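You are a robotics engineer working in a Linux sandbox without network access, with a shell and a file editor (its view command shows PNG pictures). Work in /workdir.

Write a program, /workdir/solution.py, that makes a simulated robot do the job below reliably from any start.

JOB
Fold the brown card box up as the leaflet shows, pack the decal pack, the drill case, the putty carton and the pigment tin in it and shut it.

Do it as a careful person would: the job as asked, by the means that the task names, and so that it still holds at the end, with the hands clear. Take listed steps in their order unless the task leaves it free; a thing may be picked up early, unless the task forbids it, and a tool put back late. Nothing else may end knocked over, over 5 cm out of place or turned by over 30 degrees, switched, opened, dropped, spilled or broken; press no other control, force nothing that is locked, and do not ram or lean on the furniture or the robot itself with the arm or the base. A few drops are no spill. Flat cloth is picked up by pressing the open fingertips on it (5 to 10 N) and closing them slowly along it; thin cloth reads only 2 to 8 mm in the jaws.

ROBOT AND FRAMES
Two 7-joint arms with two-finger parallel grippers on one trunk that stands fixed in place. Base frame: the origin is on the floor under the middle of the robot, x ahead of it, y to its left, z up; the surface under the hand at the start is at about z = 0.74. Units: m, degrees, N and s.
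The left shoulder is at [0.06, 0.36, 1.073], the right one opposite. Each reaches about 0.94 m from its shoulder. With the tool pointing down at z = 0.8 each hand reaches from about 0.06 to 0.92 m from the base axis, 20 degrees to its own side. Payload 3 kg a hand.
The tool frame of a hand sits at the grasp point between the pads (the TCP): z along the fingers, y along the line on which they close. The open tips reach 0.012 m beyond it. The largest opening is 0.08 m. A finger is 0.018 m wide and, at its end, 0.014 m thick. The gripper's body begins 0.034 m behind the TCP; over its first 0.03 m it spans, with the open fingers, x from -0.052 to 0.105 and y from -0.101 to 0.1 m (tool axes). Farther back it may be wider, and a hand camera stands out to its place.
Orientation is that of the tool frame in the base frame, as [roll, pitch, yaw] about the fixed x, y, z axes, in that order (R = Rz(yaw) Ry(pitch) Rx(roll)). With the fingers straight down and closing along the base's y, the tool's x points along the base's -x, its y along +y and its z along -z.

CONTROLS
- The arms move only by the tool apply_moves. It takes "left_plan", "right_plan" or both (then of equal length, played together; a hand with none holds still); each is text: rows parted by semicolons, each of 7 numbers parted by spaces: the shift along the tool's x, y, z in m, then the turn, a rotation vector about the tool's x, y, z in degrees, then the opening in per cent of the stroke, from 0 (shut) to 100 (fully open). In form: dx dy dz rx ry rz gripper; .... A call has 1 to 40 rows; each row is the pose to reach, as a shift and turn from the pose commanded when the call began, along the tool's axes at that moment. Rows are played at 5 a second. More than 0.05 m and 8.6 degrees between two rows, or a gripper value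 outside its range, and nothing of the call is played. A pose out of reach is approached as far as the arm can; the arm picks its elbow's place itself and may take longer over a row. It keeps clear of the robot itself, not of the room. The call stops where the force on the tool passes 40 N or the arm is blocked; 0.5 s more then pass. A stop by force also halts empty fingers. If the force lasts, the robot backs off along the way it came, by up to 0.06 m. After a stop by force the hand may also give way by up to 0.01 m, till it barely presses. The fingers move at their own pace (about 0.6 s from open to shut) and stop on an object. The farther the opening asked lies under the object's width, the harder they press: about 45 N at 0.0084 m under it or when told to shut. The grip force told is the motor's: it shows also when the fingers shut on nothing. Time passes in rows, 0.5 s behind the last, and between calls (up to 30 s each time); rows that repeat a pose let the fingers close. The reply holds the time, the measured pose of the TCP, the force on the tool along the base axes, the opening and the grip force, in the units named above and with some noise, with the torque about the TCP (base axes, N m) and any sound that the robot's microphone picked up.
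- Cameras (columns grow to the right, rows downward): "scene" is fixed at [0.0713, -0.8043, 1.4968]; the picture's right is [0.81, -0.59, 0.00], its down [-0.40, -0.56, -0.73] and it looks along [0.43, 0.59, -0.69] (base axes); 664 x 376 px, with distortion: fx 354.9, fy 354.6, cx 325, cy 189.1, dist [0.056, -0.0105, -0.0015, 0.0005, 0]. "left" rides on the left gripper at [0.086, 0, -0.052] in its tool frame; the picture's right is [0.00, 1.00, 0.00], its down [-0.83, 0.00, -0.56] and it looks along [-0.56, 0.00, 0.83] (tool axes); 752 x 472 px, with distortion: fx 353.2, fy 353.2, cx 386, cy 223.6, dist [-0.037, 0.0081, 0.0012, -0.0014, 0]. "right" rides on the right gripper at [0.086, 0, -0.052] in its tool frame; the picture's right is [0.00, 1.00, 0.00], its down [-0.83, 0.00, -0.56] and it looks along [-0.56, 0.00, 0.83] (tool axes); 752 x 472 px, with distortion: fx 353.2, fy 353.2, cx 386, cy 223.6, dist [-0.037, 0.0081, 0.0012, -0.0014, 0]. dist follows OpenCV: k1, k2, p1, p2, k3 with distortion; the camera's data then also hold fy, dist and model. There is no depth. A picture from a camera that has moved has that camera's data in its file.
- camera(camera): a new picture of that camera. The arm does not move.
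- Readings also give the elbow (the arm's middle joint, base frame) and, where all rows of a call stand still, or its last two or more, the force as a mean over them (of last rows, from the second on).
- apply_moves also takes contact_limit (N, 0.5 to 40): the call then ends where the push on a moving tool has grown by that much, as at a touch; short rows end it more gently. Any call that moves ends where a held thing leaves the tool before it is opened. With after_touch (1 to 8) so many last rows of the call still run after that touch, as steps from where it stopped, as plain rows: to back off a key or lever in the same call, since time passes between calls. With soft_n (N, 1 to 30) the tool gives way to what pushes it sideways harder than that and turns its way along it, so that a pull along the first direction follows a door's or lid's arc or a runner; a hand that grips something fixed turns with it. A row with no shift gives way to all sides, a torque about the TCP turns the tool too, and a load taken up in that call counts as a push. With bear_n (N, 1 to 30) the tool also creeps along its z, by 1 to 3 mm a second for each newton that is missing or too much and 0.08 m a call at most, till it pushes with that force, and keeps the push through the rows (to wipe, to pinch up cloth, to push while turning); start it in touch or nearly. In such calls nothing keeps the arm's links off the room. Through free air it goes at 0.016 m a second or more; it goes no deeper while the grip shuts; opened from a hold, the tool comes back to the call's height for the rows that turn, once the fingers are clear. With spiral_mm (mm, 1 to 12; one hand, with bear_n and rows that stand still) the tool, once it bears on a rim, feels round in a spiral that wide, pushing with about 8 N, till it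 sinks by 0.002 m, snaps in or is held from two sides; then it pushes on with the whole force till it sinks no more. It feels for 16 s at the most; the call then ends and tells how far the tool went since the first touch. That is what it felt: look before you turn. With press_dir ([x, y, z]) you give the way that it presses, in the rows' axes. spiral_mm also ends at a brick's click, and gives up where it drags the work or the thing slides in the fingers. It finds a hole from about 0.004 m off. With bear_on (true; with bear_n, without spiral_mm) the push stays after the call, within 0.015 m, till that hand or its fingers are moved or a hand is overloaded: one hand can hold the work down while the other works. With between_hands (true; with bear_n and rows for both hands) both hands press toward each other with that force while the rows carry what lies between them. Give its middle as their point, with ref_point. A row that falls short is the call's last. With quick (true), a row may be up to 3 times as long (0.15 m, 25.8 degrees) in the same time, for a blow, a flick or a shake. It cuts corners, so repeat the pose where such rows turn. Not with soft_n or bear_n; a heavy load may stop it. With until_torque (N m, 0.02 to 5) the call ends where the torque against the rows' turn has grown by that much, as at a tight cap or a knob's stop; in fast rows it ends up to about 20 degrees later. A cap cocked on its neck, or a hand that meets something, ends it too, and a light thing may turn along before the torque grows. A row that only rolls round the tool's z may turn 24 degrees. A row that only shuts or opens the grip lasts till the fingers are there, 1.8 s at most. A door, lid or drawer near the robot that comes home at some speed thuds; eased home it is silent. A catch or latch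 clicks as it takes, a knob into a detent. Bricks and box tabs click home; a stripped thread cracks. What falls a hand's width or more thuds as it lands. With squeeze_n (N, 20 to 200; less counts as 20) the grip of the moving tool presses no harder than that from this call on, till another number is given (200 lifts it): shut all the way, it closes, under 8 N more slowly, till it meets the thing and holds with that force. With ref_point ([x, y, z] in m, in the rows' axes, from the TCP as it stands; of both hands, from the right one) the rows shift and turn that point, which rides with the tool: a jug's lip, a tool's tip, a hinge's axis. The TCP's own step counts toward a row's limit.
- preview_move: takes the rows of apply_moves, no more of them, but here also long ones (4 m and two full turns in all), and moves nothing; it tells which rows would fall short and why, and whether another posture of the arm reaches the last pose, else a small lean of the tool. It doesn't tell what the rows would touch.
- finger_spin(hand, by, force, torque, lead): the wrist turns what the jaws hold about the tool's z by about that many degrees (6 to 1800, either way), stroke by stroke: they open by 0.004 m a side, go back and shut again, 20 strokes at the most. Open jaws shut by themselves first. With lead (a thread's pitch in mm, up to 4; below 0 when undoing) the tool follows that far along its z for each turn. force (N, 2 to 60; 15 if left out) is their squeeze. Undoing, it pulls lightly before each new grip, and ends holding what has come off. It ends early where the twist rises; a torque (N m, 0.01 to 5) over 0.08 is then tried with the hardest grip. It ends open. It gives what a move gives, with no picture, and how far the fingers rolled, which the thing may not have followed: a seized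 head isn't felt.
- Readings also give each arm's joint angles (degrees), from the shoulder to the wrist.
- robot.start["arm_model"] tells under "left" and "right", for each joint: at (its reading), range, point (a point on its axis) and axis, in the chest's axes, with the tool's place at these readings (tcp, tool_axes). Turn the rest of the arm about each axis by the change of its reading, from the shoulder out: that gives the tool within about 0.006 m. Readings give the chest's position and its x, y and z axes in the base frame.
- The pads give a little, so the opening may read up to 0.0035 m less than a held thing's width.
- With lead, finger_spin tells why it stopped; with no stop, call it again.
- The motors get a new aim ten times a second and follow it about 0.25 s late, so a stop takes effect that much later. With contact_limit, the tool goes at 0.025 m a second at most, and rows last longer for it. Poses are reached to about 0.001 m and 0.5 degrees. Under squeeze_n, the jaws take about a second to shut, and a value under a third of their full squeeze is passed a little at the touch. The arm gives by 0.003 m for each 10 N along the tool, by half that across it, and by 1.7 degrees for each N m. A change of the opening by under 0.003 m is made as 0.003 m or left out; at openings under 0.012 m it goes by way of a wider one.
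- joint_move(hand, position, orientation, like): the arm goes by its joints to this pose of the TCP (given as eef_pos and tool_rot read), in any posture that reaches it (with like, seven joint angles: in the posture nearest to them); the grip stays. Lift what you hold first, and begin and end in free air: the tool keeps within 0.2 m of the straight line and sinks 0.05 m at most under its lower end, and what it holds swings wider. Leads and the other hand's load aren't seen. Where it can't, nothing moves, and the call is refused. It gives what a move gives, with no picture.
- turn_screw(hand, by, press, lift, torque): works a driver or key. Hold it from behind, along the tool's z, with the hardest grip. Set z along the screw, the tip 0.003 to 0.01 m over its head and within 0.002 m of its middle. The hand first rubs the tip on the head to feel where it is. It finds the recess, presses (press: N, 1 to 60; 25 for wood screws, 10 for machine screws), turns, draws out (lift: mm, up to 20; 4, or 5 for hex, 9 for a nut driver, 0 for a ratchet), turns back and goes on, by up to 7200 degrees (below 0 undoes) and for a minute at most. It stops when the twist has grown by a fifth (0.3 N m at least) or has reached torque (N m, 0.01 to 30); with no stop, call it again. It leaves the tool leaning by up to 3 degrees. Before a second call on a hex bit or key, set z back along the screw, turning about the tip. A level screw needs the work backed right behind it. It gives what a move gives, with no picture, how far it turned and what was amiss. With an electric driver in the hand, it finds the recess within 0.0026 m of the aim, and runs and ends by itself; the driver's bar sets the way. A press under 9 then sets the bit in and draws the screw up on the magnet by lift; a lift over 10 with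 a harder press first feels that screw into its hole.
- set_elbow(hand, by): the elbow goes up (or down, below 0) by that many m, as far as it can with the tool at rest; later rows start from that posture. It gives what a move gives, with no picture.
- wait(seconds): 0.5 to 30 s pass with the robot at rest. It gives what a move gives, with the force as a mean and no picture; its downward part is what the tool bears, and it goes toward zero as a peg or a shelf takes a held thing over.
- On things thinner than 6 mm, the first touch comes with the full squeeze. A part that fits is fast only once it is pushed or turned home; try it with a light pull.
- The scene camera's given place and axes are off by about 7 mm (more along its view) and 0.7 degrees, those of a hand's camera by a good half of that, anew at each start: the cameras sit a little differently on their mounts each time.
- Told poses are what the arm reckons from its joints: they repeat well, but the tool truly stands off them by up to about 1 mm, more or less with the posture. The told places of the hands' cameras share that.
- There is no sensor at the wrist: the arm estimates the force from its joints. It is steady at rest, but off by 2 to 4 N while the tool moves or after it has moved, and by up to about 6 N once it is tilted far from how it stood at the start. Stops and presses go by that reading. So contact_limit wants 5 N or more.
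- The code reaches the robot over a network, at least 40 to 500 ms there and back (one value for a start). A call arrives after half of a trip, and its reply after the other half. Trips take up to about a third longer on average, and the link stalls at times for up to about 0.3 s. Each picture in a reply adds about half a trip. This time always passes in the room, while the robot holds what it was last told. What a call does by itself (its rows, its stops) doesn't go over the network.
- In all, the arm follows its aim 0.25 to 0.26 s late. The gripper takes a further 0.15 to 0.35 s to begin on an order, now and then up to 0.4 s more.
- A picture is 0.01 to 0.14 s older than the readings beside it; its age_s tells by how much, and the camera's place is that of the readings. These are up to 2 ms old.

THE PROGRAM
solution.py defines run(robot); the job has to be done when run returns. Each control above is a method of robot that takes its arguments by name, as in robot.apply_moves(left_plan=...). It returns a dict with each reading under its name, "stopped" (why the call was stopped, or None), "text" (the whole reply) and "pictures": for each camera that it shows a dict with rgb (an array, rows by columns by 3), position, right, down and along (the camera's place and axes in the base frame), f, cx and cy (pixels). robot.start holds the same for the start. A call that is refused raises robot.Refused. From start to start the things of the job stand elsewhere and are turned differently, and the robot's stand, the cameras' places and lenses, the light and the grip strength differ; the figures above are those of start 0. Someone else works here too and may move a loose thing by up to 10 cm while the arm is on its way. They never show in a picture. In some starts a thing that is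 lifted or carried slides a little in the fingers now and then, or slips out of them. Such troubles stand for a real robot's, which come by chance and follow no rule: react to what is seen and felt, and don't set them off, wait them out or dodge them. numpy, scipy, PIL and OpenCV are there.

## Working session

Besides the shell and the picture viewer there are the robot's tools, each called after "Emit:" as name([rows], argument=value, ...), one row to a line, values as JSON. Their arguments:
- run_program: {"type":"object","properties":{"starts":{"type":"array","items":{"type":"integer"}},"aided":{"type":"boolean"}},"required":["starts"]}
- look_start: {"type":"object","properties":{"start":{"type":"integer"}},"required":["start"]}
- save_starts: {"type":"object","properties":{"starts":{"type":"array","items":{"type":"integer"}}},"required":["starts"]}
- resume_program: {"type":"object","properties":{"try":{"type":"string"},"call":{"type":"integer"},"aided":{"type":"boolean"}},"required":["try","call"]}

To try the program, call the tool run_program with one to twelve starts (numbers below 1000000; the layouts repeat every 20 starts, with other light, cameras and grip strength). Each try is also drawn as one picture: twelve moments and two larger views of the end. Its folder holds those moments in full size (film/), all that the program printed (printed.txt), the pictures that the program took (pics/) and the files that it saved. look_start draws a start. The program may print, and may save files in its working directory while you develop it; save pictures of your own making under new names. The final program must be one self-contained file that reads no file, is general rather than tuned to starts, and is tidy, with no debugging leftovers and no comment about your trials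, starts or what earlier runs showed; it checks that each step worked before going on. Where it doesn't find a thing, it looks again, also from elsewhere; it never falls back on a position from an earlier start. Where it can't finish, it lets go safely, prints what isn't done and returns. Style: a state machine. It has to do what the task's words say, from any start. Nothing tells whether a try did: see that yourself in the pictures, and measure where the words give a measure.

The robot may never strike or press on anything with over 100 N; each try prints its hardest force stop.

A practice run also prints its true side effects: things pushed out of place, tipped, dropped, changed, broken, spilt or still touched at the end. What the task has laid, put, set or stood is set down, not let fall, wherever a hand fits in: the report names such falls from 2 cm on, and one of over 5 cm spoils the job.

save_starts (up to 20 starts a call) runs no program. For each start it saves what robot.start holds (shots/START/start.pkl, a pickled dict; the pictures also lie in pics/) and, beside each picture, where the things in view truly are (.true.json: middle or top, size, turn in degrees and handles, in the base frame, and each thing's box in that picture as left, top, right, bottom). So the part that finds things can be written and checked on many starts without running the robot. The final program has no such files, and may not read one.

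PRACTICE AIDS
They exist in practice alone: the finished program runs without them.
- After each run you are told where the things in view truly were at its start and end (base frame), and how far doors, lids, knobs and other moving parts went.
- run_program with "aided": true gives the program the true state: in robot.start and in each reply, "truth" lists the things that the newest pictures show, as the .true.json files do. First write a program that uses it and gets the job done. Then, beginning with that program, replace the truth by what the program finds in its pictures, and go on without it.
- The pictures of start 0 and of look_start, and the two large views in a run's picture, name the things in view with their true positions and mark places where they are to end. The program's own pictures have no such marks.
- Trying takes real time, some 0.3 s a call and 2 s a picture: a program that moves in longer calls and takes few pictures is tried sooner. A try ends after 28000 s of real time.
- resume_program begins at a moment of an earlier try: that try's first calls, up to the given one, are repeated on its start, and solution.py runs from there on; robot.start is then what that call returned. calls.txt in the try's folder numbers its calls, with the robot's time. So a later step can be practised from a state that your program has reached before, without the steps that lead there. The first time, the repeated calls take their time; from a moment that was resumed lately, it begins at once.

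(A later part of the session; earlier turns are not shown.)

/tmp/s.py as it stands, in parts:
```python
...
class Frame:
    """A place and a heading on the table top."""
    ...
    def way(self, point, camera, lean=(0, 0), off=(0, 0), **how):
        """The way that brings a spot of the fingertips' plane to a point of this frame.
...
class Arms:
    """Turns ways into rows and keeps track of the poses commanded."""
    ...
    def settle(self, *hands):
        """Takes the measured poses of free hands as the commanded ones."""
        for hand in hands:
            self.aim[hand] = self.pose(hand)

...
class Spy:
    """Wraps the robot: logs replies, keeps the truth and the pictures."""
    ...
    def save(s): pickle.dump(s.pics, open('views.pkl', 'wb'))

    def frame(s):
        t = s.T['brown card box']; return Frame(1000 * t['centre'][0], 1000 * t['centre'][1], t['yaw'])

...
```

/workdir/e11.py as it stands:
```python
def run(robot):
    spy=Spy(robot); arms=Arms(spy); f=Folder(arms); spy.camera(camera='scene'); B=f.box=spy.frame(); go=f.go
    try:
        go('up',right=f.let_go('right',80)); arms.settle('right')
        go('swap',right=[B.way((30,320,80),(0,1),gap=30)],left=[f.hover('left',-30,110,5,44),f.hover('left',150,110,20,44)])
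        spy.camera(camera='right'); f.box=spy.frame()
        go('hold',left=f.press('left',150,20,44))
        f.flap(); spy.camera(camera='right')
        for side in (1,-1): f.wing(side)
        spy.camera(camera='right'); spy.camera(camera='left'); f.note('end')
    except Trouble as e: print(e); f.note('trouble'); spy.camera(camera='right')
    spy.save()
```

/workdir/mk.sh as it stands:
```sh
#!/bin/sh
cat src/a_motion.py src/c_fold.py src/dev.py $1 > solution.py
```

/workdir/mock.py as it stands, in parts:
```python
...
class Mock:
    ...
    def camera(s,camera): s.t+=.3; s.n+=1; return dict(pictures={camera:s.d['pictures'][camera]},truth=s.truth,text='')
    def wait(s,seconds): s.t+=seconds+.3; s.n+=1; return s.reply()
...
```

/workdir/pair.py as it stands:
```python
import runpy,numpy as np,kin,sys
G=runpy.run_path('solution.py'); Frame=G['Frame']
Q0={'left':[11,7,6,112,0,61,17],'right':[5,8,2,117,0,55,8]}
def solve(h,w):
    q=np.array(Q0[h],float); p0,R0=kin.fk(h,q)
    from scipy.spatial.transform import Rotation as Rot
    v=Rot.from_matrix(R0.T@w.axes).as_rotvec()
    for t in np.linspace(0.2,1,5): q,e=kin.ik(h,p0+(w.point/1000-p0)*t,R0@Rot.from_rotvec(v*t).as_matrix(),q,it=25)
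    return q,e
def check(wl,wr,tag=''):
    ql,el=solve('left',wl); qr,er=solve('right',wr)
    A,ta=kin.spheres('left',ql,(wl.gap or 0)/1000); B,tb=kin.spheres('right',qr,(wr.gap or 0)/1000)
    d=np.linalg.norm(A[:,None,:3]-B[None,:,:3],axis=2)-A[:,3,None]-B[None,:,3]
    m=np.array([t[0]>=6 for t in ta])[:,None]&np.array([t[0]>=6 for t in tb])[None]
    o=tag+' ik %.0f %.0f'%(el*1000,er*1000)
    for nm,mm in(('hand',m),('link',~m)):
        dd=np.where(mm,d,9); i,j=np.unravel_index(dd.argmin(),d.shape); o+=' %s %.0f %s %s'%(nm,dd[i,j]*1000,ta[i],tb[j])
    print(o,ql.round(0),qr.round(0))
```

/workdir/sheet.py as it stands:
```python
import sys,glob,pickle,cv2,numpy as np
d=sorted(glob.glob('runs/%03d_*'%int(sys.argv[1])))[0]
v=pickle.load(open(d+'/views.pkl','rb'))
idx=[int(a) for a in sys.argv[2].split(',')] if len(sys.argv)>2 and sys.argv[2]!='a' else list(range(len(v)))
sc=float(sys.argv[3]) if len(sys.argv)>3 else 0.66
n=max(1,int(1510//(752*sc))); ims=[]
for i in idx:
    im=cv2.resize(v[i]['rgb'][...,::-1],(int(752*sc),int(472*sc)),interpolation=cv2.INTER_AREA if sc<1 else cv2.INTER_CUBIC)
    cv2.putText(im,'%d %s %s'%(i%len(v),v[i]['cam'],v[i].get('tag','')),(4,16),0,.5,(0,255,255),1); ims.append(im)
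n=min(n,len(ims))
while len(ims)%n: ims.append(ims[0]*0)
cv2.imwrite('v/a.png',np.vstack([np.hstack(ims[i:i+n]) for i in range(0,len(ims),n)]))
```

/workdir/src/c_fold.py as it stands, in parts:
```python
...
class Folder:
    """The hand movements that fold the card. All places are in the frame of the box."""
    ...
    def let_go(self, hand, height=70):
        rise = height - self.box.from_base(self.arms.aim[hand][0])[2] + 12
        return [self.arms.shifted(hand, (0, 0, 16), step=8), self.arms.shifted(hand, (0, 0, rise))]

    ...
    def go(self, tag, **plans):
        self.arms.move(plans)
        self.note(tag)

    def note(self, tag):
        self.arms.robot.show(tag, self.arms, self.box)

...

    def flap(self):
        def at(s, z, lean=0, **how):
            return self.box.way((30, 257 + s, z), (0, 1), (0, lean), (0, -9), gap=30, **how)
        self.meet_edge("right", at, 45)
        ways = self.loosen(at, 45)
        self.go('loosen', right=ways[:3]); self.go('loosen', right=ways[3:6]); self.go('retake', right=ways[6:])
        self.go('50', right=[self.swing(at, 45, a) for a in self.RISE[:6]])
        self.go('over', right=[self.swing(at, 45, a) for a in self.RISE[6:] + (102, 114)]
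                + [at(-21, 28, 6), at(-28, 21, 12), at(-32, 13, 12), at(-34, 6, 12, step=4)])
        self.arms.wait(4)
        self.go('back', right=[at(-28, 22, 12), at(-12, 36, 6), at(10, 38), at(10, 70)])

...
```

View /workdir/start0/pics/000_scene.png

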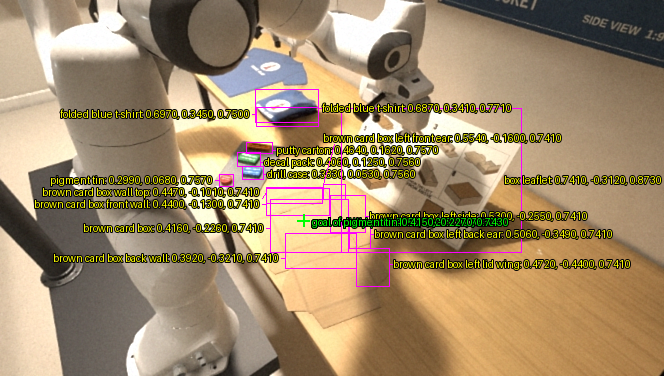

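View /workdir/runs/036_start13/film/11_148s.png

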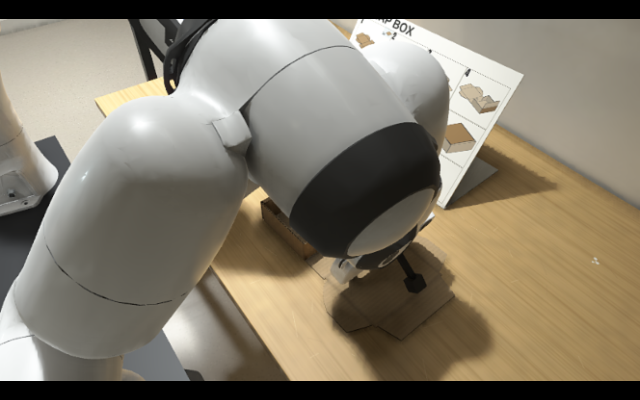

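View /workdir/runs/036_start13/pics/080_left.png

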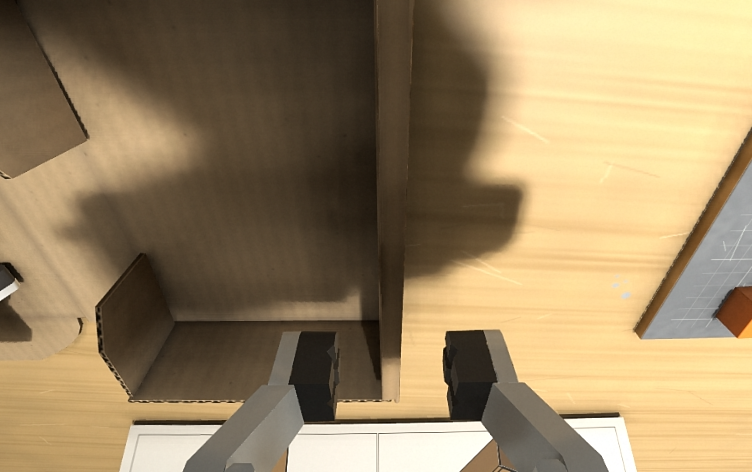

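```bash
cd /workdir && ./mk.sh e11.py && cat > /tmp/t1.py <<'E'
import sys; sys.path.insert(0,'/workdir')
from pair import *
for c in ((528,-108,-176),(450,-180,180),(580,-150,180)):
  B=Frame(*c); print(c)
  for hl in (((0,150,0),(0,-20)),((0,145,0),(0,-25)),((0,145,0),(-15,-25)),((-30,145,0),(-20,-25))):
    wl=B.way(hl[0],(0,-1),hl[1],(0,-9),gap=20)
    for pr,ln in (((-132+40,224,0),0),((-90+40,224,35),0),((-43,224,6),8),((132-40,224,0),0),((43,224,6),8)):
      wr=B.way(pr,(0,1),(0,ln),gap=80)
      check(wl,wr,str(hl)+str(pr))
E
python3 /tmp/t1.py | cut -c1-110
```

```text
(528, -108, -176)
((0, 150, 0), (0, -20))(-92, 224, 0) ik 0 0 hand 13 (7, 9) (7, 30) link -20 (5, 3) (4, 7) [ 35.  65.  22.  74.
((0, 150, 0), (0, -20))(-50, 224, 35) ik 0 0 hand 19 (7, 30) (7, 7) link 1 (5, 4) (4, 7) [ 35.  65.  22.  74. 
((0, 150, 0), (0, -20))(-43, 224, 6) ik 0 0 hand 16 (7, 30) (7, 30) link 1 (5, 3) (4, 7) [ 35.  65.  22.  74. 
((0, 150, 0), (0, -20))(92, 224, 0) ik 0 0 hand 13 (7, 0) (7, 30) link 65 (7, 37) (5, 3) [ 35.  65.  22.  74. 
((0, 150, 0), (0, -20))(43, 224, 6) ik 0 0 hand 16 (7, 30) (7, 30) link 41 (7, 37) (4, 7) [ 35.  65.  22.  74.
((0, 145, 0), (0, -25))(-92, 224, 0) ik 0 0 hand 24 (7, 9) (7, 30) link 2 (5, 3) (4, 7) [ 31.  64.  24.  79. -
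((0, 145, 0), (0, -25))(-50, 224, 35) ik 0 0 hand 26 (7, 31) (7, 30) link 23 (5, 4) (4, 7) [ 31.  64.  24.  79
((0, 145, 0), (0, -25))(-43, 224, 6) ik 0 0 hand 23 (7, 30) (7, 30) link 22 (5, 3) (4, 7) [ 31.  64.  24.  79.
((0, 145, 0), (0, -25))(92, 224, 0) ik 0 0 hand 24 (7, 0) (7, 30) link 82 (7, 37) (5, 3) [ 31.  64.  24.  79. 
((0, 145, 0), (0, -25))(43, 224, 6) ik 0 0 hand 23 (7, 30) (7, 30) link 53 (7, 37) (4, 7) [ 31.  64.  24.  79.
((0, 145, 0), (-15, -25))(-92, 224, 0) ik 0 0 hand 24 (7, 9) (7, 30) link 18 (6, 0) (4, 7) [ 29.  69.  28.  68
((0, 145, 0), (-15, -25))(-50, 224, 35) ik 0 0 hand 10 (7, 31) (7, 30) link 52 (7, 37) (4, 7) [ 29.  69.  28. 
((0, 145, 0), (-15, -25))(-43, 224, 6) ik 0 0 hand 9 (7, 30) (7, 30) link 43 (7, 37) (4, 7) [ 29.  69.  28.  6
((0, 145, 0), (-15, -25))(92, 224, 0) ik 0 0 hand 34 (7, 0) (7, 31) link 86 (7, 20) (5, 3) [ 29.  69.  28.  68
((0, 145, 0), (-15, -25))(43, 224, 6) ik 0 0 hand 36 (7, 1) (7, 30) link 64 (7, 37) (4, 7) [ 29.  69.  28.  68
((-30, 145, 0), (-20, -25))(-92, 224, 0) ik 0 0 hand 11 (7, 30) (7, 31) link 27 (7, 37) (4, 7) [ 31.  78.  28.
((-30, 145, 0), (-20, -25))(-50, 224, 35) ik 0 0 hand 3 (7, 31) (7, 30) link 63 (7, 37) (4, 7) [ 31.  78.  28.
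((-30, 145, 0), (-20, -25))(-43, 224, 6) ik 0 0 hand 5 (7, 30) (7, 30) link 52 (7, 37) (4, 7) [ 31.  78.  28. 
((-30, 145, 0), (-20, -25))(92, 224, 0) ik 0 0 hand 56 (7, 30) (7, 10) link 100 (7, 10) (5, 3) [ 31.  78.  28.
((-30, 145, 0), (-20, -25))(43, 224, 6) ik 0 0 hand 38 (7, 30) (7, 0) link 90 (7, 20) (4, 7) [ 31.  78.  28.  
(450, -180, 180)
((0, 150, 0), (0, -20))(-92, 224, 0) ik 0 0 hand 13 (7, 9) (7, 30) link -30 (5, 3) (4, 7) [ 43.  67.  22.  70.
((0, 150, 0), (0, -20))(-50, 224, 35) ik 0 0 hand 19 (7, 30) (7, 7) link -15 (5, 4) (4, 7) [ 43.  67.  22.  70
((0, 150, 0), (0, -20))(-43, 224, 6) ik 0 0 hand 16 (7, 30) (7, 30) link -21 (5, 4) (4, 7) [ 43.  67.  22.  70
((0, 150, 0), (0, -20))(92, 224, 0) ik 0 0 hand 13 (7, 0) (7, 30) link 57 (7, 37) (4, 7) [ 43.  67.  22.  70. 
((0, 150, 0), (0, -20))(43, 224, 6) ik 0 0 hand 16 (7, 30) (7, 30) link -7 (5, 4) (4, 7) [ 43.  67.  22.  70. 
((0, 145, 0), (0, -25))(-92, 224, 0) ik 0 0 hand 24 (7, 9) (7, 30) link -8 (5, 3) (4, 7) [ 41.  66.  24.  76. 
((0, 145, 0), (0, -25))(-50, 224, 35) ik 0 0 hand 26 (7, 31) (7, 30) link 8 (5, 4) (4, 7) [ 41.  66.  24.  76.
((0, 145, 0), (0, -25))(-43, 224, 6) ik 0 0 hand 23 (7, 30) (7, 30) link 3 (5, 3) (4, 7) [ 41.  66.  24.  76. 
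((0, 145, 0), (0, -25))(92, 224, 0) ik 0 0 hand 24 (7, 0) (7, 30) link 65 (7, 37) (4, 7) [ 41.  66.  24.  76. 
((0, 145, 0), (0, -25))(43, 224, 6) ik 0 0 hand 23 (7, 30) (7, 30) link 12 (5, 4) (4, 7) [ 41.  66.  24.  76. 
((0, 145, 0), (-15, -25))(-92, 224, 0) ik 0 0 hand 24 (7, 9) (7, 30) link 6 (5, 3) (4, 7) [ 38.  71.  29.  65.
((0, 145, 0), (-15, -25))(-50, 224, 35) ik 0 0 hand 10 (7, 31) (7, 30) link 40 (5, 3) (4, 7) [ 38.  71.  29.  
((0, 145, 0), (-15, -25))(-43, 224, 6) ik 0 0 hand 9 (7, 30) (7, 30) link 22 (5, 3) (4, 7) [ 38.  71.  29.  65
((0, 145, 0), (-15, -25))(92, 224, 0) ik 0 0 hand 34 (7, 0) (7, 31) link 86 (7, 20) (5, 3) [ 38.  71.  29.  65
((0, 145, 0), (-15, -25))(43, 224, 6) ik 0 0 hand 36 (7, 1) (7, 30) link 33 (7, 37) (4, 7) [ 38.  71.  29.  65
((-30, 145, 0), (-20, -25))(-92, 224, 0) ik 0 0 hand 11 (7, 30) (7, 31) link 19 (7, 37) (4, 7) [ 39.  79.  29.
((-30, 145, 0), (-20, -25))(-50, 224, 35) ik 0 0 hand 3 (7, 31) (7, 30) link 52 (7, 37) (4, 7) [ 39.  79.  29.
((-30, 145, 0), (-20, -25))(-43, 224, 6) ik 0 0 hand 5 (7, 30) (7, 30) link 35 (7, 37) (4, 7) [ 39.  79.  29. 
((-30, 145, 0), (-20, -25))(92, 224, 0) ik 0 0 hand 56 (7, 30) (7, 10) link 100 (7, 10) (5, 3) [ 39.  79.  29.
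((-30, 145, 0), (-20, -25))(43, 224, 6) ik 0 0 hand 38 (7, 30) (7, 0) link 52 (7, 37) (4, 7) [ 39.  79.  29.  
(580, -150, 180)
((0, 150, 0), (0, -20))(-92, 224, 0) ik 0 0 hand 13 (7, 9) (7, 30) link -23 (5, 3) (4, 7) [ 44.  86.  18.  30.
((0, 150, 0), (0, -20))(-50, 224, 35) ik 0 0 hand 19 (7, 30) (7, 7) link -3 (5, 4) (4, 7) [ 44.  86.  18.  30.
((0, 150, 0), (0, -20))(-43, 224, 6) ik 0 0 hand 16 (7, 30) (7, 30) link 1 (5, 3) (4, 7) [ 44.  86.  18.  30. 
((0, 150, 0), (0, -20))(92, 224, 0) ik 0 0 hand 13 (7, 0) (7, 30) link 65 (7, 37) (5, 3) [ 44.  86.  18.  30. 
((0, 150, 0), (0, -20))(43, 224, 6) ik 0 0 hand 16 (7, 30) (7, 30) link 42 (7, 37) (4, 7) [ 44.  86.  18.  30.
((0, 145, 0), (0, -25))(-92, 224, 0) ik 0 0 hand 24 (7, 9) (7, 30) link -1 (5, 3) (4, 7) [ 37.  79.  25.  49. 
((0, 145, 0), (0, -25))(-50, 224, 35) ik 0 0 hand 26 (7, 31) (7, 30) link 20 (5, 4) (4, 7) [ 37.  79.  25.  49
((0, 145, 0), (0, -25))(-43, 224, 6) ik 0 0 hand 23 (7, 30) (7, 30) link 21 (5, 3) (4, 7) [ 37.  79.  25.  49.
((0, 145, 0), (0, -25))(92, 224, 0) ik 0 0 hand 24 (7, 0) (7, 30) link 82 (7, 37) (4, 7) [ 37.  79.  25.  49. 
((0, 145, 0), (0, -25))(43, 224, 6) ik 0 0 hand 23 (7, 30) (7, 30) link 54 (7, 37) (4, 7) [ 37.  79.  25.  49.
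((0, 145, 0), (-15, -25))(-92, 224, 0) ik 20 0 hand 38 (7, 9) (7, 30) link 20 (6, 0) (4, 7) [ 38.  86.  27.  3
((0, 145, 0), (-15, -25))(-50, 224, 35) ik 20 0 hand 28 (7, 31) (7, 30) link 52 (5, 3) (4, 7) [ 38.  86.  27. 
((0, 145, 0), (-15, -25))(-43, 224, 6) ik 20 0 hand 29 (7, 30) (7, 30) link 49 (6, 0) (4, 7) [ 38.  86.  27.  
((0, 145, 0), (-15, -25))(92, 224, 0) ik 20 0 hand 45 (7, 0) (7, 31) link 95 (7, 20) (5, 3) [ 38.  86.  27.  3
((0, 145, 0), (-15, -25))(43, 224, 6) ik 20 0 hand 39 (7, 30) (7, 30) link 67 (7, 37) (4, 7) [ 38.  86.  27.  
((-30, 145, 0), (-20, -25))(-92, 224, 0) ik 56 0 hand 63 (7, 30) (7, 31) link 48 (6, 0) (4, 7) [ 38.  92.  28.
((-30, 145, 0), (-20, -25))(-50, 224, 35) ik 56 0 hand 44 (7, 30) (7, 30) link 73 (7, 37) (4, 7) [ 38.  92.  2
((-30, 145, 0), (-20, -25))(-43, 224, 6) ik 56 0 hand 48 (7, 30) (7, 30) link 71 (7, 37) (4, 7) [ 38.  92.  28
((-30, 145, 0), (-20, -25))(92, 224, 0) ik 56 0 hand 76 (7, 30) (7, 10) link 119 (7, 10) (5, 3) [ 38.  92.  28
((-30, 145, 0), (-20, -25))(43, 224, 6) ik 56 0 hand 71 (7, 30) (7, 30) link 91 (7, 20) (4, 7) [ 38.  92.  28.
```

```bash
cd /workdir && sed -i "s/f.hover('left',150,110,20,44)/f.hover('left',146,110,21,44)/; s/f.press('left',150,20,44)/f.press('left',146,21,44)/" e11.py && ./mk.sh e11.py && cat e11.py | head -8
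```

```text
def run(robot):
    spy=Spy(robot); arms=Arms(spy); f=Folder(arms); spy.camera(camera='scene'); B=f.box=spy.frame(); go=f.go
    try:
        go('up',right=f.let_go('right',80)); arms.settle('right')
        go('swap',right=[B.way((30,320,80),(0,1),gap=30)],left=[f.hover('left',-30,110,5,44),f.hover('left',146,110,21,44)])
        spy.camera(camera='right'); f.box=spy.frame()
        go('hold',left=f.press('left',146,21,44))
        f.flap(); spy.camera(camera='right')
```

Emit:
resume_program(try="runs/036_start13", call=55, aided=true)

```text
start 13: the program ran to its end; ended at 179 s after 16 calls; force stops 1, the hardest at 40 N; side effects: swap box lid is still touched; picture: runs/037_start13/film.png
truly, at the start (base frame, m): brown card box middle [0.528, -0.108, 0.741], turned -176.0 degrees; decal pack middle [0.511, 0.215, 0.756], turned -90.0 degrees; brown card box inside top [0.528, -0.11, 0.743], turned -176.0 degrees; drill case middle [0.451, 0.171, 0.756], turned -81.0 degrees; putty carton middle [0.58, 0.21, 0.757], turned -83.0 degrees; pigment tin middle [0.391, 0.232, 0.757], turned -86.0 degrees; supplies board middle [0.488, 0.204, 0.744], turned -86.0 degrees; brown card box left side middle [0.646, -0.099, 0.741], turned to -0.0 degrees (shut 90.0, open 0.0); box leaflet middle [0.838, -0.03, 0.873], turned -86.0 degrees; brown card box left back ear middle [0.653, -0.196, 0.741], turned to 0.0 degrees (shut 90.0, open 0.0); brown card box back wall middle [0.536, -0.206, 0.741], turned to -0.0 degrees (shut 90.0, open 0.0); brown card box left front ear middle [0.638, -0.001, 0.741], turned to -0.0 degrees (shut 90.0, open 0.0); brown card box left lid wing middle [0.65, -0.293, 0.741], turned to 0.0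 degrees (shut 90.0, open 0.0); brown card box inner wall middle [0.516, 0.049, 0.741], turned to -0.0 degrees (shut 90.0, open 0.0); brown card box front wall middle [0.52, -0.01, 0.741], turned to -0.0 degrees (shut 90.0, open 0.0); brown card box lid middle [0.543, -0.299, 0.741], turned to 0.0 degrees (shut 90.0, open 0.0)
truly, at the end (base frame, m): brown card box middle [0.537, -0.108, 0.742], turned -176.0 degrees; brown card box inside top [0.537, -0.109, 0.743], turned -176.0 degrees; putty carton middle [0.58, 0.21, 0.757], turned -83.0 degrees; brown card box right lid wing middle [0.444, -0.309, 0.742], turned to 0.2 degrees (shut 90.0, open 0.0); brown card box lid middle [0.55, -0.298, 0.741], turned to 0.0 degrees (shut 90.0, open 0.0); brown card box back wall middle [0.544, -0.206, 0.742], turned to -0.0 degrees (shut 90.0, open 0.0); brown card box right back ear middle [0.479, -0.179, 0.769], turned to 92.6 degrees (shut 90.0, open 0.0); brown card box left back ear middle [0.604, -0.169, 0.769], turned to 94.1 degrees (shut 90.0, open 0.0); brown card box lid flap middle [0.556, -0.387, 0.742], turned to 0.7 degrees (shut 90.0, open 0.0); brown card box left lid wing middle [0.657, -0.294, 0.742], turned to 0.3 degrees (shut 90.0, open 0.0); brown card box left side middle [0.629, -0.101, 0.768], turned to 88.8 degrees (shut 90.0, open 0.0); brown card box right side middle [0.445, -0.114, 0.768], turned to 88.8 degrees (shut 90.0, open 0.0); brown card box inner wall middle [0.533, -0.043, 0.769], turned to 97.8 degrees (shut 90.0, open 0.0); brown card box wall top middle [0.532, -0.039, 0.795], turned to 81.4 degrees (shut 90.0, open 0.0); brown card box front wall middle [0.532, -0.036, 0.768], turned to 89.5 degrees (shut 90.0, open 0.0);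 brown card box right front ear middle [0.47, -0.044, 0.769], turned to 89.6 degrees (shut 90.0, open 0.0)
truly, parts that move: brown card box left side turns from 90 (shut) to 0 (open) degrees: -0 at the start, -0 to 90.5 on the way, 88.8 at the end; brown card box left back ear turns from 90 (shut) to 0 (open) degrees: 0 at the start, 0 to 94.2 on the way, 94.1 at the end; brown card box back wall turns from 90 (shut) to 0 (open) degrees: -0 at the start, -0.1 to -0 on the way, -0 at the end; brown card box left front ear turns from 90 (shut) to 0 (open) degrees: -0 at the start, -0 to 96.4 on the way, 89.6 at the end; brown card box left lid wing turns from 90 (shut) to 0 (open) degrees: 0 at the start, 0 to 0.3 on the way, 0.3 at the end; brown card box inner wall turns from 90 (shut) to 0 (open) degrees: -0 at the start, -0 to 108.7 on the way, 97.8 at the end; brown card box front wall turns from 90 (shut) to 0 (open) degrees: -0 at the start, -0 to 90.6 on the way, 89.5 at the end; brown card box lid turns from 90 (shut) to 0 (open) degrees: 0 at the start, 0 to 0.1 on the way, 0 at the end
#2 150s up l[0 -67 89] g30 F[0 1 1] r[3 149 68] g80 F[-3 0 -1] S+=89 S-=89 eb+=93 eb-=94 ef+=90 ef-=90 F=90 T=81 I=98 | box [ 1 -1  2] 0 
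#3 153s swap l[0 154 113] g44 F[-2 2 -1] r[29 321 80] g30 F[-2 -1 1] S+=89 S-=89 eb+=93 eb-=94 ef-=90 F=90 T=81 I=98 | box [ 1 -1  2] 0 
#5 157s hold l[-1 155  6] g44 F[5 -4 22] r[29 321 81] g30 F[-3 -1 0] S+=89 S-=89 eb+=93 eb-=94 ef+=90 F=90 T=81 I=98 | box [0 0 2] 0 
#6 159s edge shift -3.2 back 7.8 l[-3 156  6] g44 F[3 -10 23] r[30 311  1] g30 F[-1 20 -1] S+=89 S-=89 eb+=93 eb-=94 ef+=90 F=90 T=81 I=98 | box [-4  0  1] -1 
#7 161s loosen l[-3 157  6] g44 F[1 -5 20] r[30 302  9] g30 F[-1 1 0] S+=89 S-=89 eb+=93 eb-=94 ef+=90 F=90 T=81 I=98 | box [-5  2  2] -1 
#8 162s loosen l[-3 157  6] g44 F[1 -6 20] r[30 298 22] g30 F[-1 1 1] S+=89 S-=89 eb+=93 eb-=94 ef+=90 F=90 T=81 I=98 | box [-5  2  2] -1 
#9 164s retake l[-4 157  6] g44 F[1 -8 22] r[30 312  2] g30 F[-1 16 1] S+=89 S-=89 eb+=93 eb-=94 ef+=90 F=90 T=81 I=98 | box [-5  2  1] -1 
#10 166s 50 l[-4 157  6] g44 F[0 -6 20] r[29 292 30] g30 F[-4 -1 2] S+=89 S-=89 eb+=93 eb-=94 ef+=90 F=90 T=81 I=98 fl=1 | box [-5  2  2] -1 
#11 169s over l[-4 157  6] g44 F[0 -5 20] r[29 232  5] g30 F[-1 -1 3] S+=89 S-=89 eb+=93 eb-=94 ef+=90 F=90 T=81 I=98 fl=1 | box [-5  2  2] -1 
#13 175s back l[-4 158  6] g44 F[-1 -3 20] r[30 276 71] g30 F[-2 -1 1] S+=89 S-=89 eb+=93 eb-=94 ef+=90 F=90 T=81 I=98 fl=1 | box [-5  2  2] -1 
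   >> 15 ['stopped in row 12 (left hand): the force on the tool passed its limit at 40 N (the readings are from after the stop); the commanded pose is now the measured one']
a move ended early: stopped in row 12 (left hand): the force on the tool passed its limit at 40 N (the readings are from after the stop); the commanded pose is now the measured one
#15 179s trouble l[-7 158  6] g44 F[0 1 4] r[86 225  2] g80 F[-2 0 1] S+=89 S-=89 eb+=93 eb-=94 ef+=90 F=90 T=81 I=98 fl=1 | box [-6  2  2] 0
```

View /workdir/runs/037_start13/film.png

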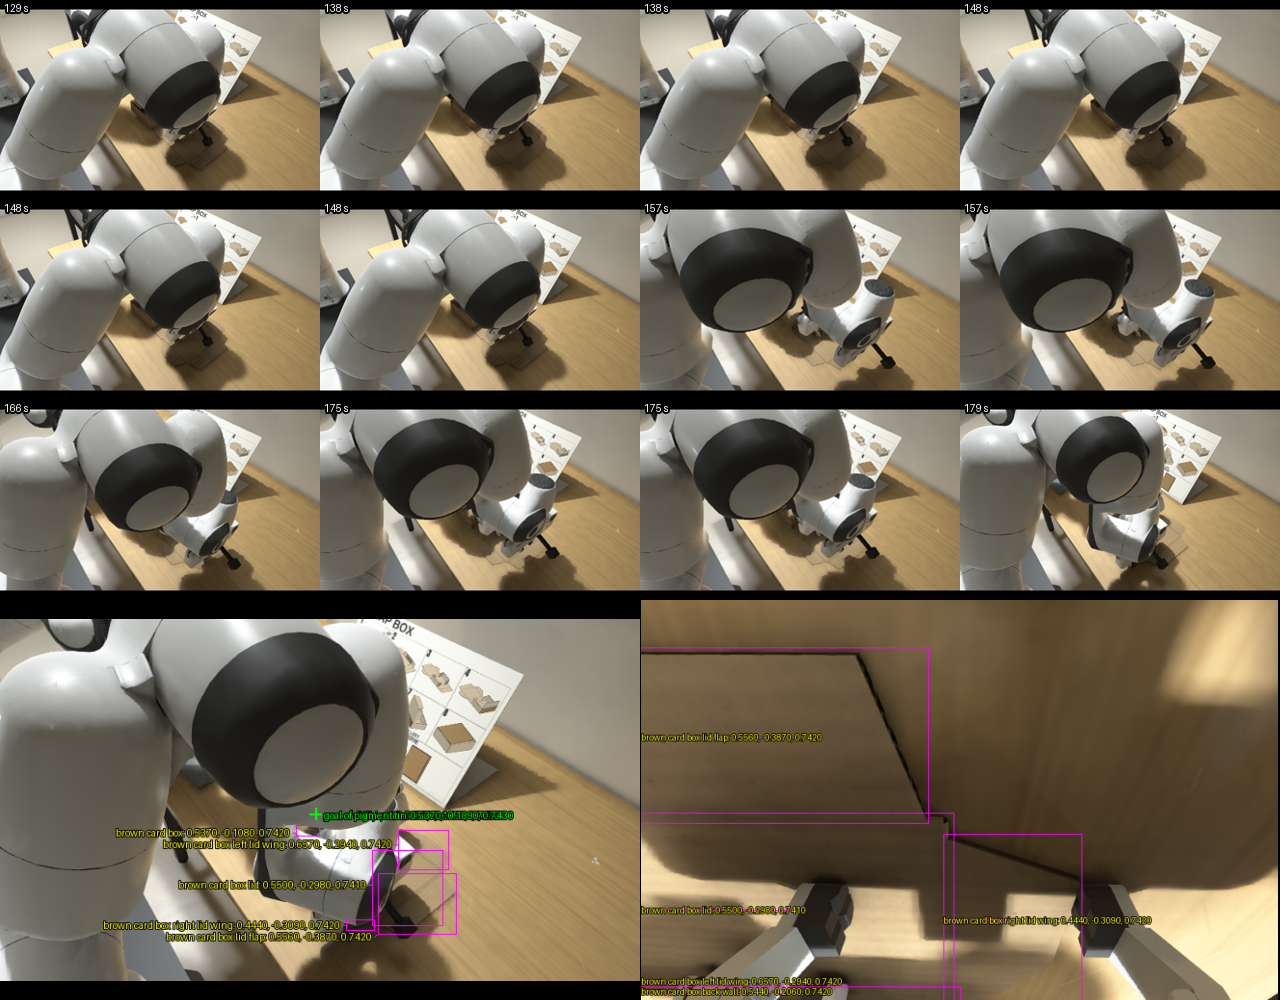

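```bash
cd /workdir && python3 sheet.py 37 a 1
```

```text
(no output)
```

View /workdir/v/a.png

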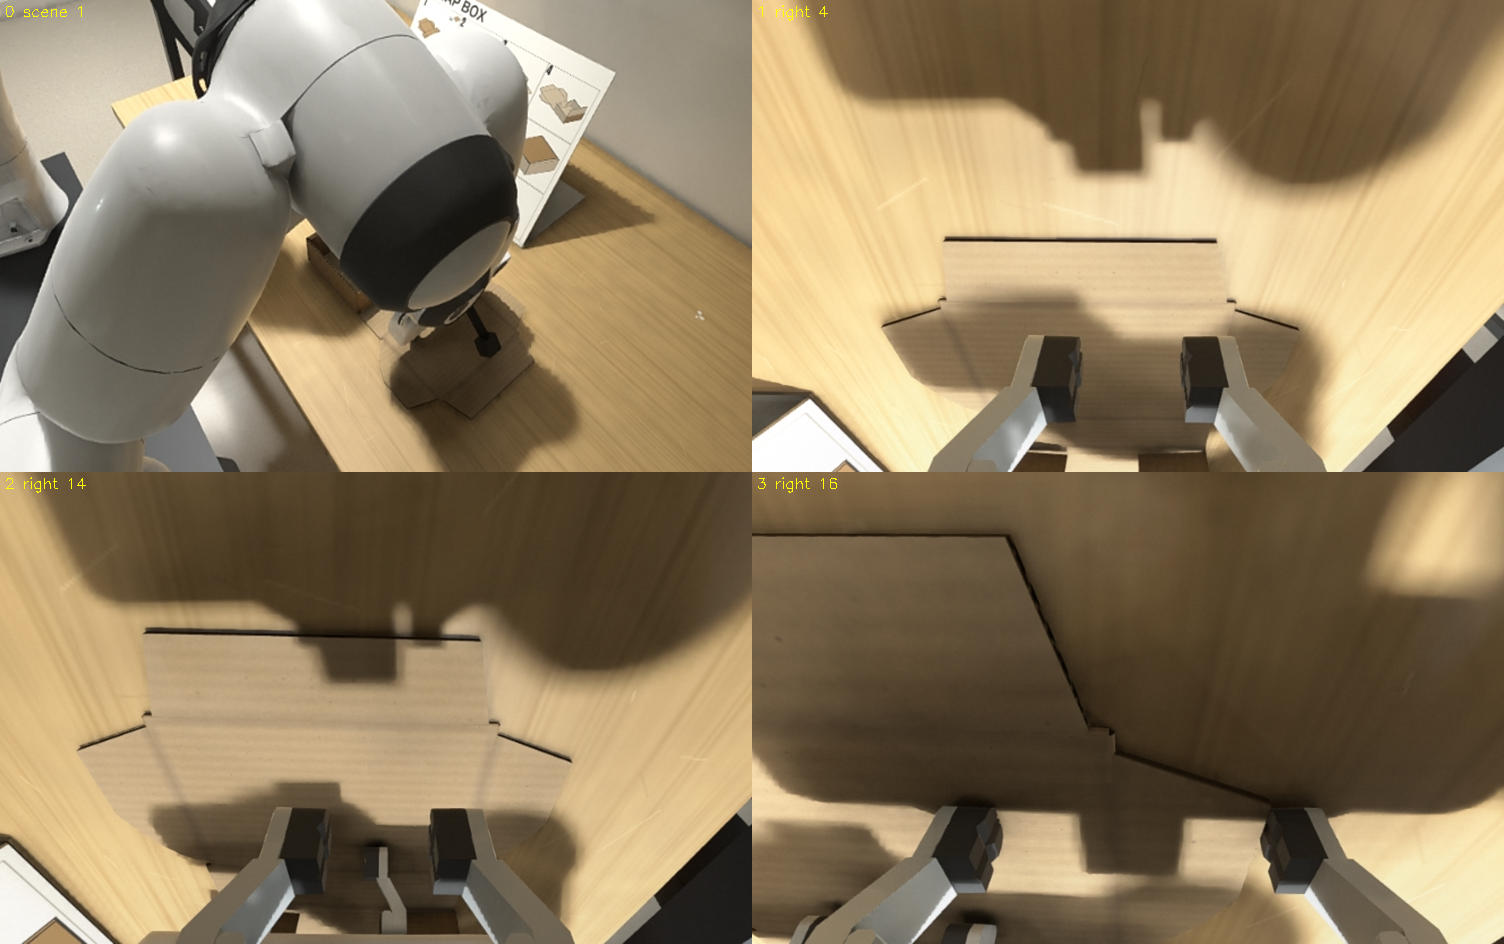

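```bash
cd /workdir && python3 - <<'E'
s=open('src/c_fold.py').read()
i=s.index("    def flap(self):")
s=s[:i]+'''    def lid_panel(self, crease, out, camera):
        """Folds a wing or the flap with one hand: the inner finger holds the lid, the outer pad turns the panel."""
        crease, out = np.array(crease, float), np.array(out, float)

        def at(heel, gap, lean, z=-10, **how):
            return self.box.way((*(crease - heel * out), z), camera, -lean * out, -(gap / 2 + 14) * out, gap=gap, **how)

        self.go('set', right=[at(43, 80, -1, 70), at(43, 80, -1, 18), at(43, 80, -1, 7, step=6), at(43, 80, -1, 2, step=1.7),
                              at(43, 80, -1, step=3)])
        self.go('nip', right=[at(42, 70, -1, rest=2)])
        self.go('tilt', right=[at(42, 70, 3), at(42, 70, 6), at(41, 67, 9), at(41, 67, 13)])
        self.go('tilt', right=[at(41, 64, 17), at(40, 61, 21), at(40, 58, 25), at(40, 55, 28, rest=3)])
        self.go('open', right=[at(40, 68, 28), at(40, 80, 28), at(40, 80, 0)])
        self.go('under', right=[at(40, 70, 0), at(40, 60, 0), at(40, 50, 0)])
        self.go('up', right=[at(40, 40, 6), at(40, 31, 14)])
        self.go('over', right=[at(40, 23, 22), at(40, 15, 26)])
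        self.arms.wait(3)
        self.go('back', right=[at(40, 30, 22), at(40, 45, 15), at(40, 60, 8), at(40, 60, 8, 6, step=8), at(40, 60, 0, 70)])
'''
open('src/c_fold.py','w').write(s)
E
cat > e11.py <<'E'
def run(robot):
    spy=Spy(robot); arms=Arms(spy); f=Folder(arms); spy.camera(camera='scene'); B=f.box=spy.frame(); go=f.go
    try:
        go('up',right=f.let_go('right',80)); arms.settle('right')
        go('swap',right=[B.way((40,215,90),(0,1),gap=80)],left=[B.way((0,-150,130),(1,0),gap=80)])
        spy.camera(camera='right'); f.box=spy.frame()
        for side in (1,-1):
            f.lid_panel((side*87,215),(side,0),(0,1)); spy.camera(camera='right'); f.box=spy.frame()
        f.lid_panel((0,257),(0,1),(1,0)); spy.camera(camera='right')
        f.note('end')
    except Trouble as e: print(e); f.note('trouble'); spy.camera(camera='right')
    spy.save()
E
./mk.sh e11.py && python3 mock.py 13
```

```text
#2 3s up; #3 6s swap; #5 10s set; #6 11s nip; #7 13s tilt; #8 15s tilt; #9 17s open; #10 18s under; #11 19s up; #12 21s over; #14 26s back; #16 30s set; #17 32s nip; #18 33s tilt; #19 36s tilt; #20 38s open; #21 39s under; #22 40s up; #23 41s over; #25 47s back; #27 52s set; #28 54s nip; #29 55s tilt; #30 58s tilt; #31 60s open; #32 61s under; #33 62s up; #34 63s over; #36 69s back; #37 69s end; time 69.20000000000002
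```

Emit:
resume_program(try="runs/036_start13", call=55, aided=true)

```text
start 13: the program ran to its end; ended at 157 s after 7 calls; force stops 1, the hardest at 47 N; side effects: swap box lid is still touched; picture: runs/038_start13/film.png
truly, at the start (base frame, m): brown card box middle [0.528, -0.108, 0.741], turned -176.0 degrees; decal pack middle [0.511, 0.215, 0.756], turned -90.0 degrees; brown card box inside top [0.528, -0.11, 0.743], turned -176.0 degrees; drill case middle [0.451, 0.171, 0.756], turned -81.0 degrees; putty carton middle [0.58, 0.21, 0.757], turned -83.0 degrees; pigment tin middle [0.391, 0.232, 0.757], turned -86.0 degrees; supplies board middle [0.488, 0.204, 0.744], turned -86.0 degrees; brown card box left side middle [0.646, -0.099, 0.741], turned to -0.0 degrees (shut 90.0, open 0.0); box leaflet middle [0.838, -0.03, 0.873], turned -86.0 degrees; brown card box left back ear middle [0.653, -0.196, 0.741], turned to 0.0 degrees (shut 90.0, open 0.0); brown card box back wall middle [0.536, -0.206, 0.741], turned to -0.0 degrees (shut 90.0, open 0.0); brown card box left front ear middle [0.638, -0.001, 0.741], turned to -0.0 degrees (shut 90.0, open 0.0); brown card box left lid wing middle [0.65, -0.293, 0.741], turned to 0.0 degrees (shut 90.0, open 0.0); brown card box inner wall middle [0.516, 0.049, 0.741], turned to -0.0 degrees (shut 90.0, open 0.0); brown card box front wall middle [0.52, -0.01, 0.741], turned to -0.0 degrees (shut 90.0, open 0.0); brown card box lid middle [0.543, -0.299, 0.741], turned to 0.0 degrees (shut 90.0, open 0.0)
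truly, at the end (base frame, m): brown card box middle [0.532, -0.109, 0.742], turned -176.0 degrees; brown card box inside top [0.532, -0.111, 0.743], turned -176.0 degrees; putty carton middle [0.58, 0.21, 0.757], turned -83.0 degrees; pigment tin middle [0.391, 0.232, 0.757], turned -86.0 degrees; brown card box right lid wing middle [0.441, -0.311, 0.742], turned to 0.2 degrees (shut 90.0, open 0.0); brown card box lid middle [0.547, -0.3, 0.741], turned to 0.0 degrees (shut 90.0, open 0.0); brown card box wall top middle [0.527, -0.041, 0.795], turned to 81.4 degrees (shut 90.0, open 0.0); brown card box lid flap middle [0.554, -0.388, 0.742], turned to 0.4 degrees (shut 90.0, open 0.0); brown card box front wall middle [0.527, -0.037, 0.768], turned to 89.5 degrees (shut 90.0, open 0.0); brown card box inner wall middle [0.527, -0.044, 0.769], turned to 97.8 degrees (shut 90.0, open 0.0); brown card box right front ear middle [0.465, -0.046, 0.769], turned to 89.6 degrees (shut 90.0, open 0.0); brown card box right back ear middle [0.475, -0.18, 0.769], turned to 92.6 degrees (shut 90.0, open 0.0); brown card box back wall middle [0.54, -0.207, 0.742], turned to -0.0 degrees (shut 90.0, open 0.0); brown card box left side middle [0.624, -0.102, 0.768], turned to 88.8 degrees (shut 90.0, open 0.0); brown card box right side middle [0.441, -0.116, 0.768], turned to 88.8 degrees (shut 90.0, open 0.0); brown card box left lid wing middle [0.654, -0.295, 0.742], turned to 0.3 degrees (shut 90.0, open 0.0)
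truly, parts that move: brown card box left side turns from 90 (shut) to 0 (open) degrees: -0 at the start, -0 to 88.8 on the way, 88.8 at the end; brown card box left back ear turns from 90 (shut) to 0 (open) degrees: 0 at the start, 0 to 94.2 on the way, 94.2 at the end; brown card box back wall turns from 90 (shut) to 0 (open) degrees: -0 at the start, -0.1 to -0 on the way, -0 at the end; brown card box left front ear turns from 90 (shut) to 0 (open) degrees: -0 at the start, -0 to 89.6 on the way, 89.6 at the end; brown card box left lid wing turns from 90 (shut) to 0 (open) degrees: 0 at the start, 0 to 0.3 on the way, 0.3 at the end; brown card box inner wall turns from 90 (shut) to 0 (open) degrees: -0 at the start, -0 to 97.8 on the way, 97.8 at the end; brown card box front wall turns from 90 (shut) to 0 (open) degrees: -0 at the start, -0 to 89.5 on the way, 89.5 at the end; brown card box lid turns from 90 (shut) to 0 (open) degrees: 0 at the start, 0 to 0.1 on the way, 0 at the end
#2 150s up l[0 -68 89] g30 F[0 1 1] r[3 149 68] g80 F[-3 0 -1] S+=89 S-=89 eb+=93 eb-=94 ef+=90 F=90 T=81 I=98 | box [ 1 -1  2] 0 
#3 152s swap l[ 0 -149 131] g80 F[0 3 0] r[41 216 91] g80 F[-2 0 2] S+=89 S-=89 eb+=93 eb-=94 ef+=90 F=90 T=81 I=98 | box [ 1 -1  2] 0 
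#5 156s set l[ 0 -149 132] g80 F[0 2 0] r[98 216  2] g80 F[5 2 35] S+=89 S-=89 eb+=93 ef+=90 ef-=90 F=90 T=81 I=98 | box [0 0 2] 0 
   >> 6 ['stopped in row 3 (right hand): the force on the tool passed its limit at 47 N (the readings are from after the stop); the commanded pose is now the measured one']
a move ended early: stopped in row 3 (right hand): the force on the tool passed its limit at 47 N (the readings are from after the stop); the commanded pose is now the measured one
#6 157s trouble l[ 0 -149 131] g80 F[0 2 0] r[95 216  2] g80 F[2 0 20] S+=89 S-=89 eb+=93 ef+=90 ef-=90 F=90 T=81 I=98 | box [-2 -1  2] 1
```

```bash
cd /workdir && sed -i 's/def at(heel, gap, lean, z=-10, \*\*how)/def at(heel, gap, lean, z=-5, **how)/; s/at(43, 80, -1/at(43, 80, -0.6/g; s/at(42, 70, -1/at(42, 70, -0.6/' src/c_fold.py && ./mk.sh e11.py
```

```text
(no output)
```

Emit:
resume_program(try="runs/036_start13", call=55, aided=true)

```text
start 13: the program ran to its end; ended at 165 s after 12 calls; force stops 1, the hardest at 40 N; side effects: swap box lid is still touched; swap box right dust is still touched; picture: runs/039_start13/film.png
truly, at the start (base frame, m): brown card box middle [0.528, -0.108, 0.741], turned -176.0 degrees; decal pack middle [0.511, 0.215, 0.756], turned -90.0 degrees; brown card box inside top [0.528, -0.11, 0.743], turned -176.0 degrees; drill case middle [0.451, 0.171, 0.756], turned -81.0 degrees; putty carton middle [0.58, 0.21, 0.757], turned -83.0 degrees; pigment tin middle [0.391, 0.232, 0.757], turned -86.0 degrees; supplies board middle [0.488, 0.204, 0.744], turned -86.0 degrees; brown card box left side middle [0.646, -0.099, 0.741], turned to -0.0 degrees (shut 90.0, open 0.0); box leaflet middle [0.838, -0.03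, 0.873], turned -86.0 degrees; brown card box left back ear middle [0.653, -0.196, 0.741], turned to 0.0 degrees (shut 90.0, open 0.0); brown card box back wall middle [0.536, -0.206, 0.741], turned to -0.0 degrees (shut 90.0, open 0.0); brown card box left front ear middle [0.638, -0.001, 0.741], turned to -0.0 degrees (shut 90.0, open 0.0); brown card box left lid wing middle [0.65, -0.293, 0.741], turned to 0.0 degrees (shut 90.0, open 0.0); brown card box inner wall middle [0.516, 0.049, 0.741], turned to -0.0 degrees (shut 90.0, open 0.0); brown card box front wall middle [0.52, -0.01, 0.741], turned to -0.0 degrees (shut 90.0, open 0.0); brown card box lid middle [0.543, -0.299, 0.741], turned to 0.0 degrees (shut 90.0, open 0.0)
truly, at the end (base frame, m): brown card box middle [0.557, -0.105, 0.742], turned -173.0 degrees; brown card box inside top [0.557, -0.106, 0.743], turned -173.0 degrees; putty carton middle [0.58, 0.21, 0.757], turned -83.0 degrees; brown card box right lid wing middle [0.474, -0.31, 0.744], turned to 7.6 degrees (shut 90.0, open 0.0); brown card box wall top middle [0.549, -0.037, 0.795], turned to 81.4 degrees (shut 90.0, open 0.0); brown card box lid middle [0.58, -0.295, 0.741], turned to 0.0 degrees (shut 90.0, open 0.0); brown card box lid flap middle [0.591, -0.382, 0.742], turned to 0.4 degrees (shut 90.0, open 0.0); brown card box front wall middle [0.549, -0.033, 0.768], turned to 89.5 degrees (shut 90.0, open 0.0); brown card box inner wall middle [0.549, -0.04, 0.769], turned to 97.8 degrees (shut 90.0, open 0.0); brown card box right front ear middle [0.487, -0.044, 0.769], turned to 89.6 degrees (shut 90.0, open 0.0); brown card box right back ear middle [0.503, -0.179, 0.769], turned to 92.5 degrees (shut 90.0, open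 0.0); brown card box back wall middle [0.569, -0.202, 0.742], turned to -0.0 degrees (shut 90.0, open 0.0); brown card box right side middle [0.466, -0.116, 0.768], turned to 88.8 degrees (shut 90.0, open 0.0); brown card box left side middle [0.649, -0.094, 0.768], turned to 88.8 degrees (shut 90.0, open 0.0); supplies board middle [0.488, 0.204, 0.744], turned -86.0 degrees; brown card box left lid wing middle [0.687, -0.285, 0.742], turned to 0.3 degrees (shut 90.0, open 0.0)
truly, parts that move: brown card box left side turns from 90 (shut) to 0 (open) degrees: -0 at the start, -0 to 88.8 on the way, 88.8 at the end; brown card box left back ear turns from 90 (shut) to 0 (open) degrees: 0 at the start, 0 to 94.2 on the way, 94.2 at the end; brown card box back wall turns from 90 (shut) to 0 (open) degrees: -0 at the start, -0.1 to -0 on the way, -0 at the end; brown card box left front ear turns from 90 (shut) to 0 (open) degrees: -0 at the start, -0 to 89.6 on the way, 89.6 at the end; brown card box left lid wing turns from 90 (shut) to 0 (open) degrees: 0 at the start, 0 to 0.3 on the way, 0.3 at the end; brown card box inner wall turns from 90 (shut) to 0 (open) degrees: -0 at the start, -0 to 97.8 on the way, 97.8 at the end; brown card box front wall turns from 90 (shut) to 0 (open) degrees: -0 at the start, -0 to 89.5 on the way, 89.5 at the end; brown card box lid turns from 90 (shut) to 0 (open) degrees: 0 at the start, 0 to 0.1 on the way, 0 at the end
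#2 150s up l[0 -68 89] g30 F[0 1 1] r[3 149 68] g80 F[-3 0 -1] S+=89 S-=89 eb+=93 eb-=94 ef+=90 F=90 T=81 I=98 | box [ 1 -1  2] 0 
#3 152s swap l[ 0 -149 131] g80 F[0 3 0] r[41 216 91] g80 F[-2 0 2] S+=89 S-=89 eb+=93 eb-=94 ef+=90 F=90 T=81 I=98 | box [ 1 -1  2] 0 
#5 155s set l[ 0 -149 132] g80 F[0 2 0] r[98 216  2] g79 F[5 1 19] S+=89 S-=89 eb+=93 ef+=90 ef-=90 F=90 T=81 I=98 | box [0 0 2] 0 
#6 157s nip l[ 0 -149 132] g80 F[0 2 0] r[94 216  2] g72 F[5 0 19] S+=89 S-=89 eb+=93 ef+=90 ef-=90 F=90 T=81 I=98 | box [-1 -1  2] 0 
#7 158s tilt l[ 0 -149 131] g80 F[0 2 0] r[91 216 11] g70 F[1 0 15] S+=89 S-=89 eb+=93 ef+=90 ef-=90 F=90 T=81 I=98 w+=23 | box [-2 -1  2] 0 
#8 160s tilt l[ 0 -149 132] g80 F[0 2 0] r[84 216 20] g54 F[4 2 16] S+=89 S-=89 eb+=93 ef+=90 ef-=90 F=90 T=81 I=98 w+=8 | box [-6 -3  2] 2 
#9 162s open l[ 0 -149 131] g80 F[0 2 0] r[98 216  2] g80 F[-3 -2 18] S+=89 S-=89 eb+=93 ef+=90 ef-=90 F=90 T=81 I=98 w+=8 | box [-9 -2  2] 2 
#10 164s under l[ 0 -149 132] g80 F[1 2 1] r[87 216  2] g53 F[7 0 22] S+=89 S-=89 eb+=93 ef+=90 ef-=90 F=90 T=81 I=98 w+=10 | box [-11  -2   2] 2 
   >> 11 ['stopped in row 2 (right hand): the force on the tool passed its limit at 40 N (the readings are from after the stop); the commanded pose is now the measured one']
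a move ended early: stopped in row 2 (right hand): the force on the tool passed its limit at 40 N (the readings are from after the stop); the commanded pose is now the measured one
#11 165s trouble l[-1 -149 131] g80 F[1 2 0] r[80 216  7] g37 F[-3 0 1] S+=89 S-=89 eb+=92 ef+=90 ef-=90 F=90 T=81 I=98 w+=9 | box [-26  -3   2] 3
```

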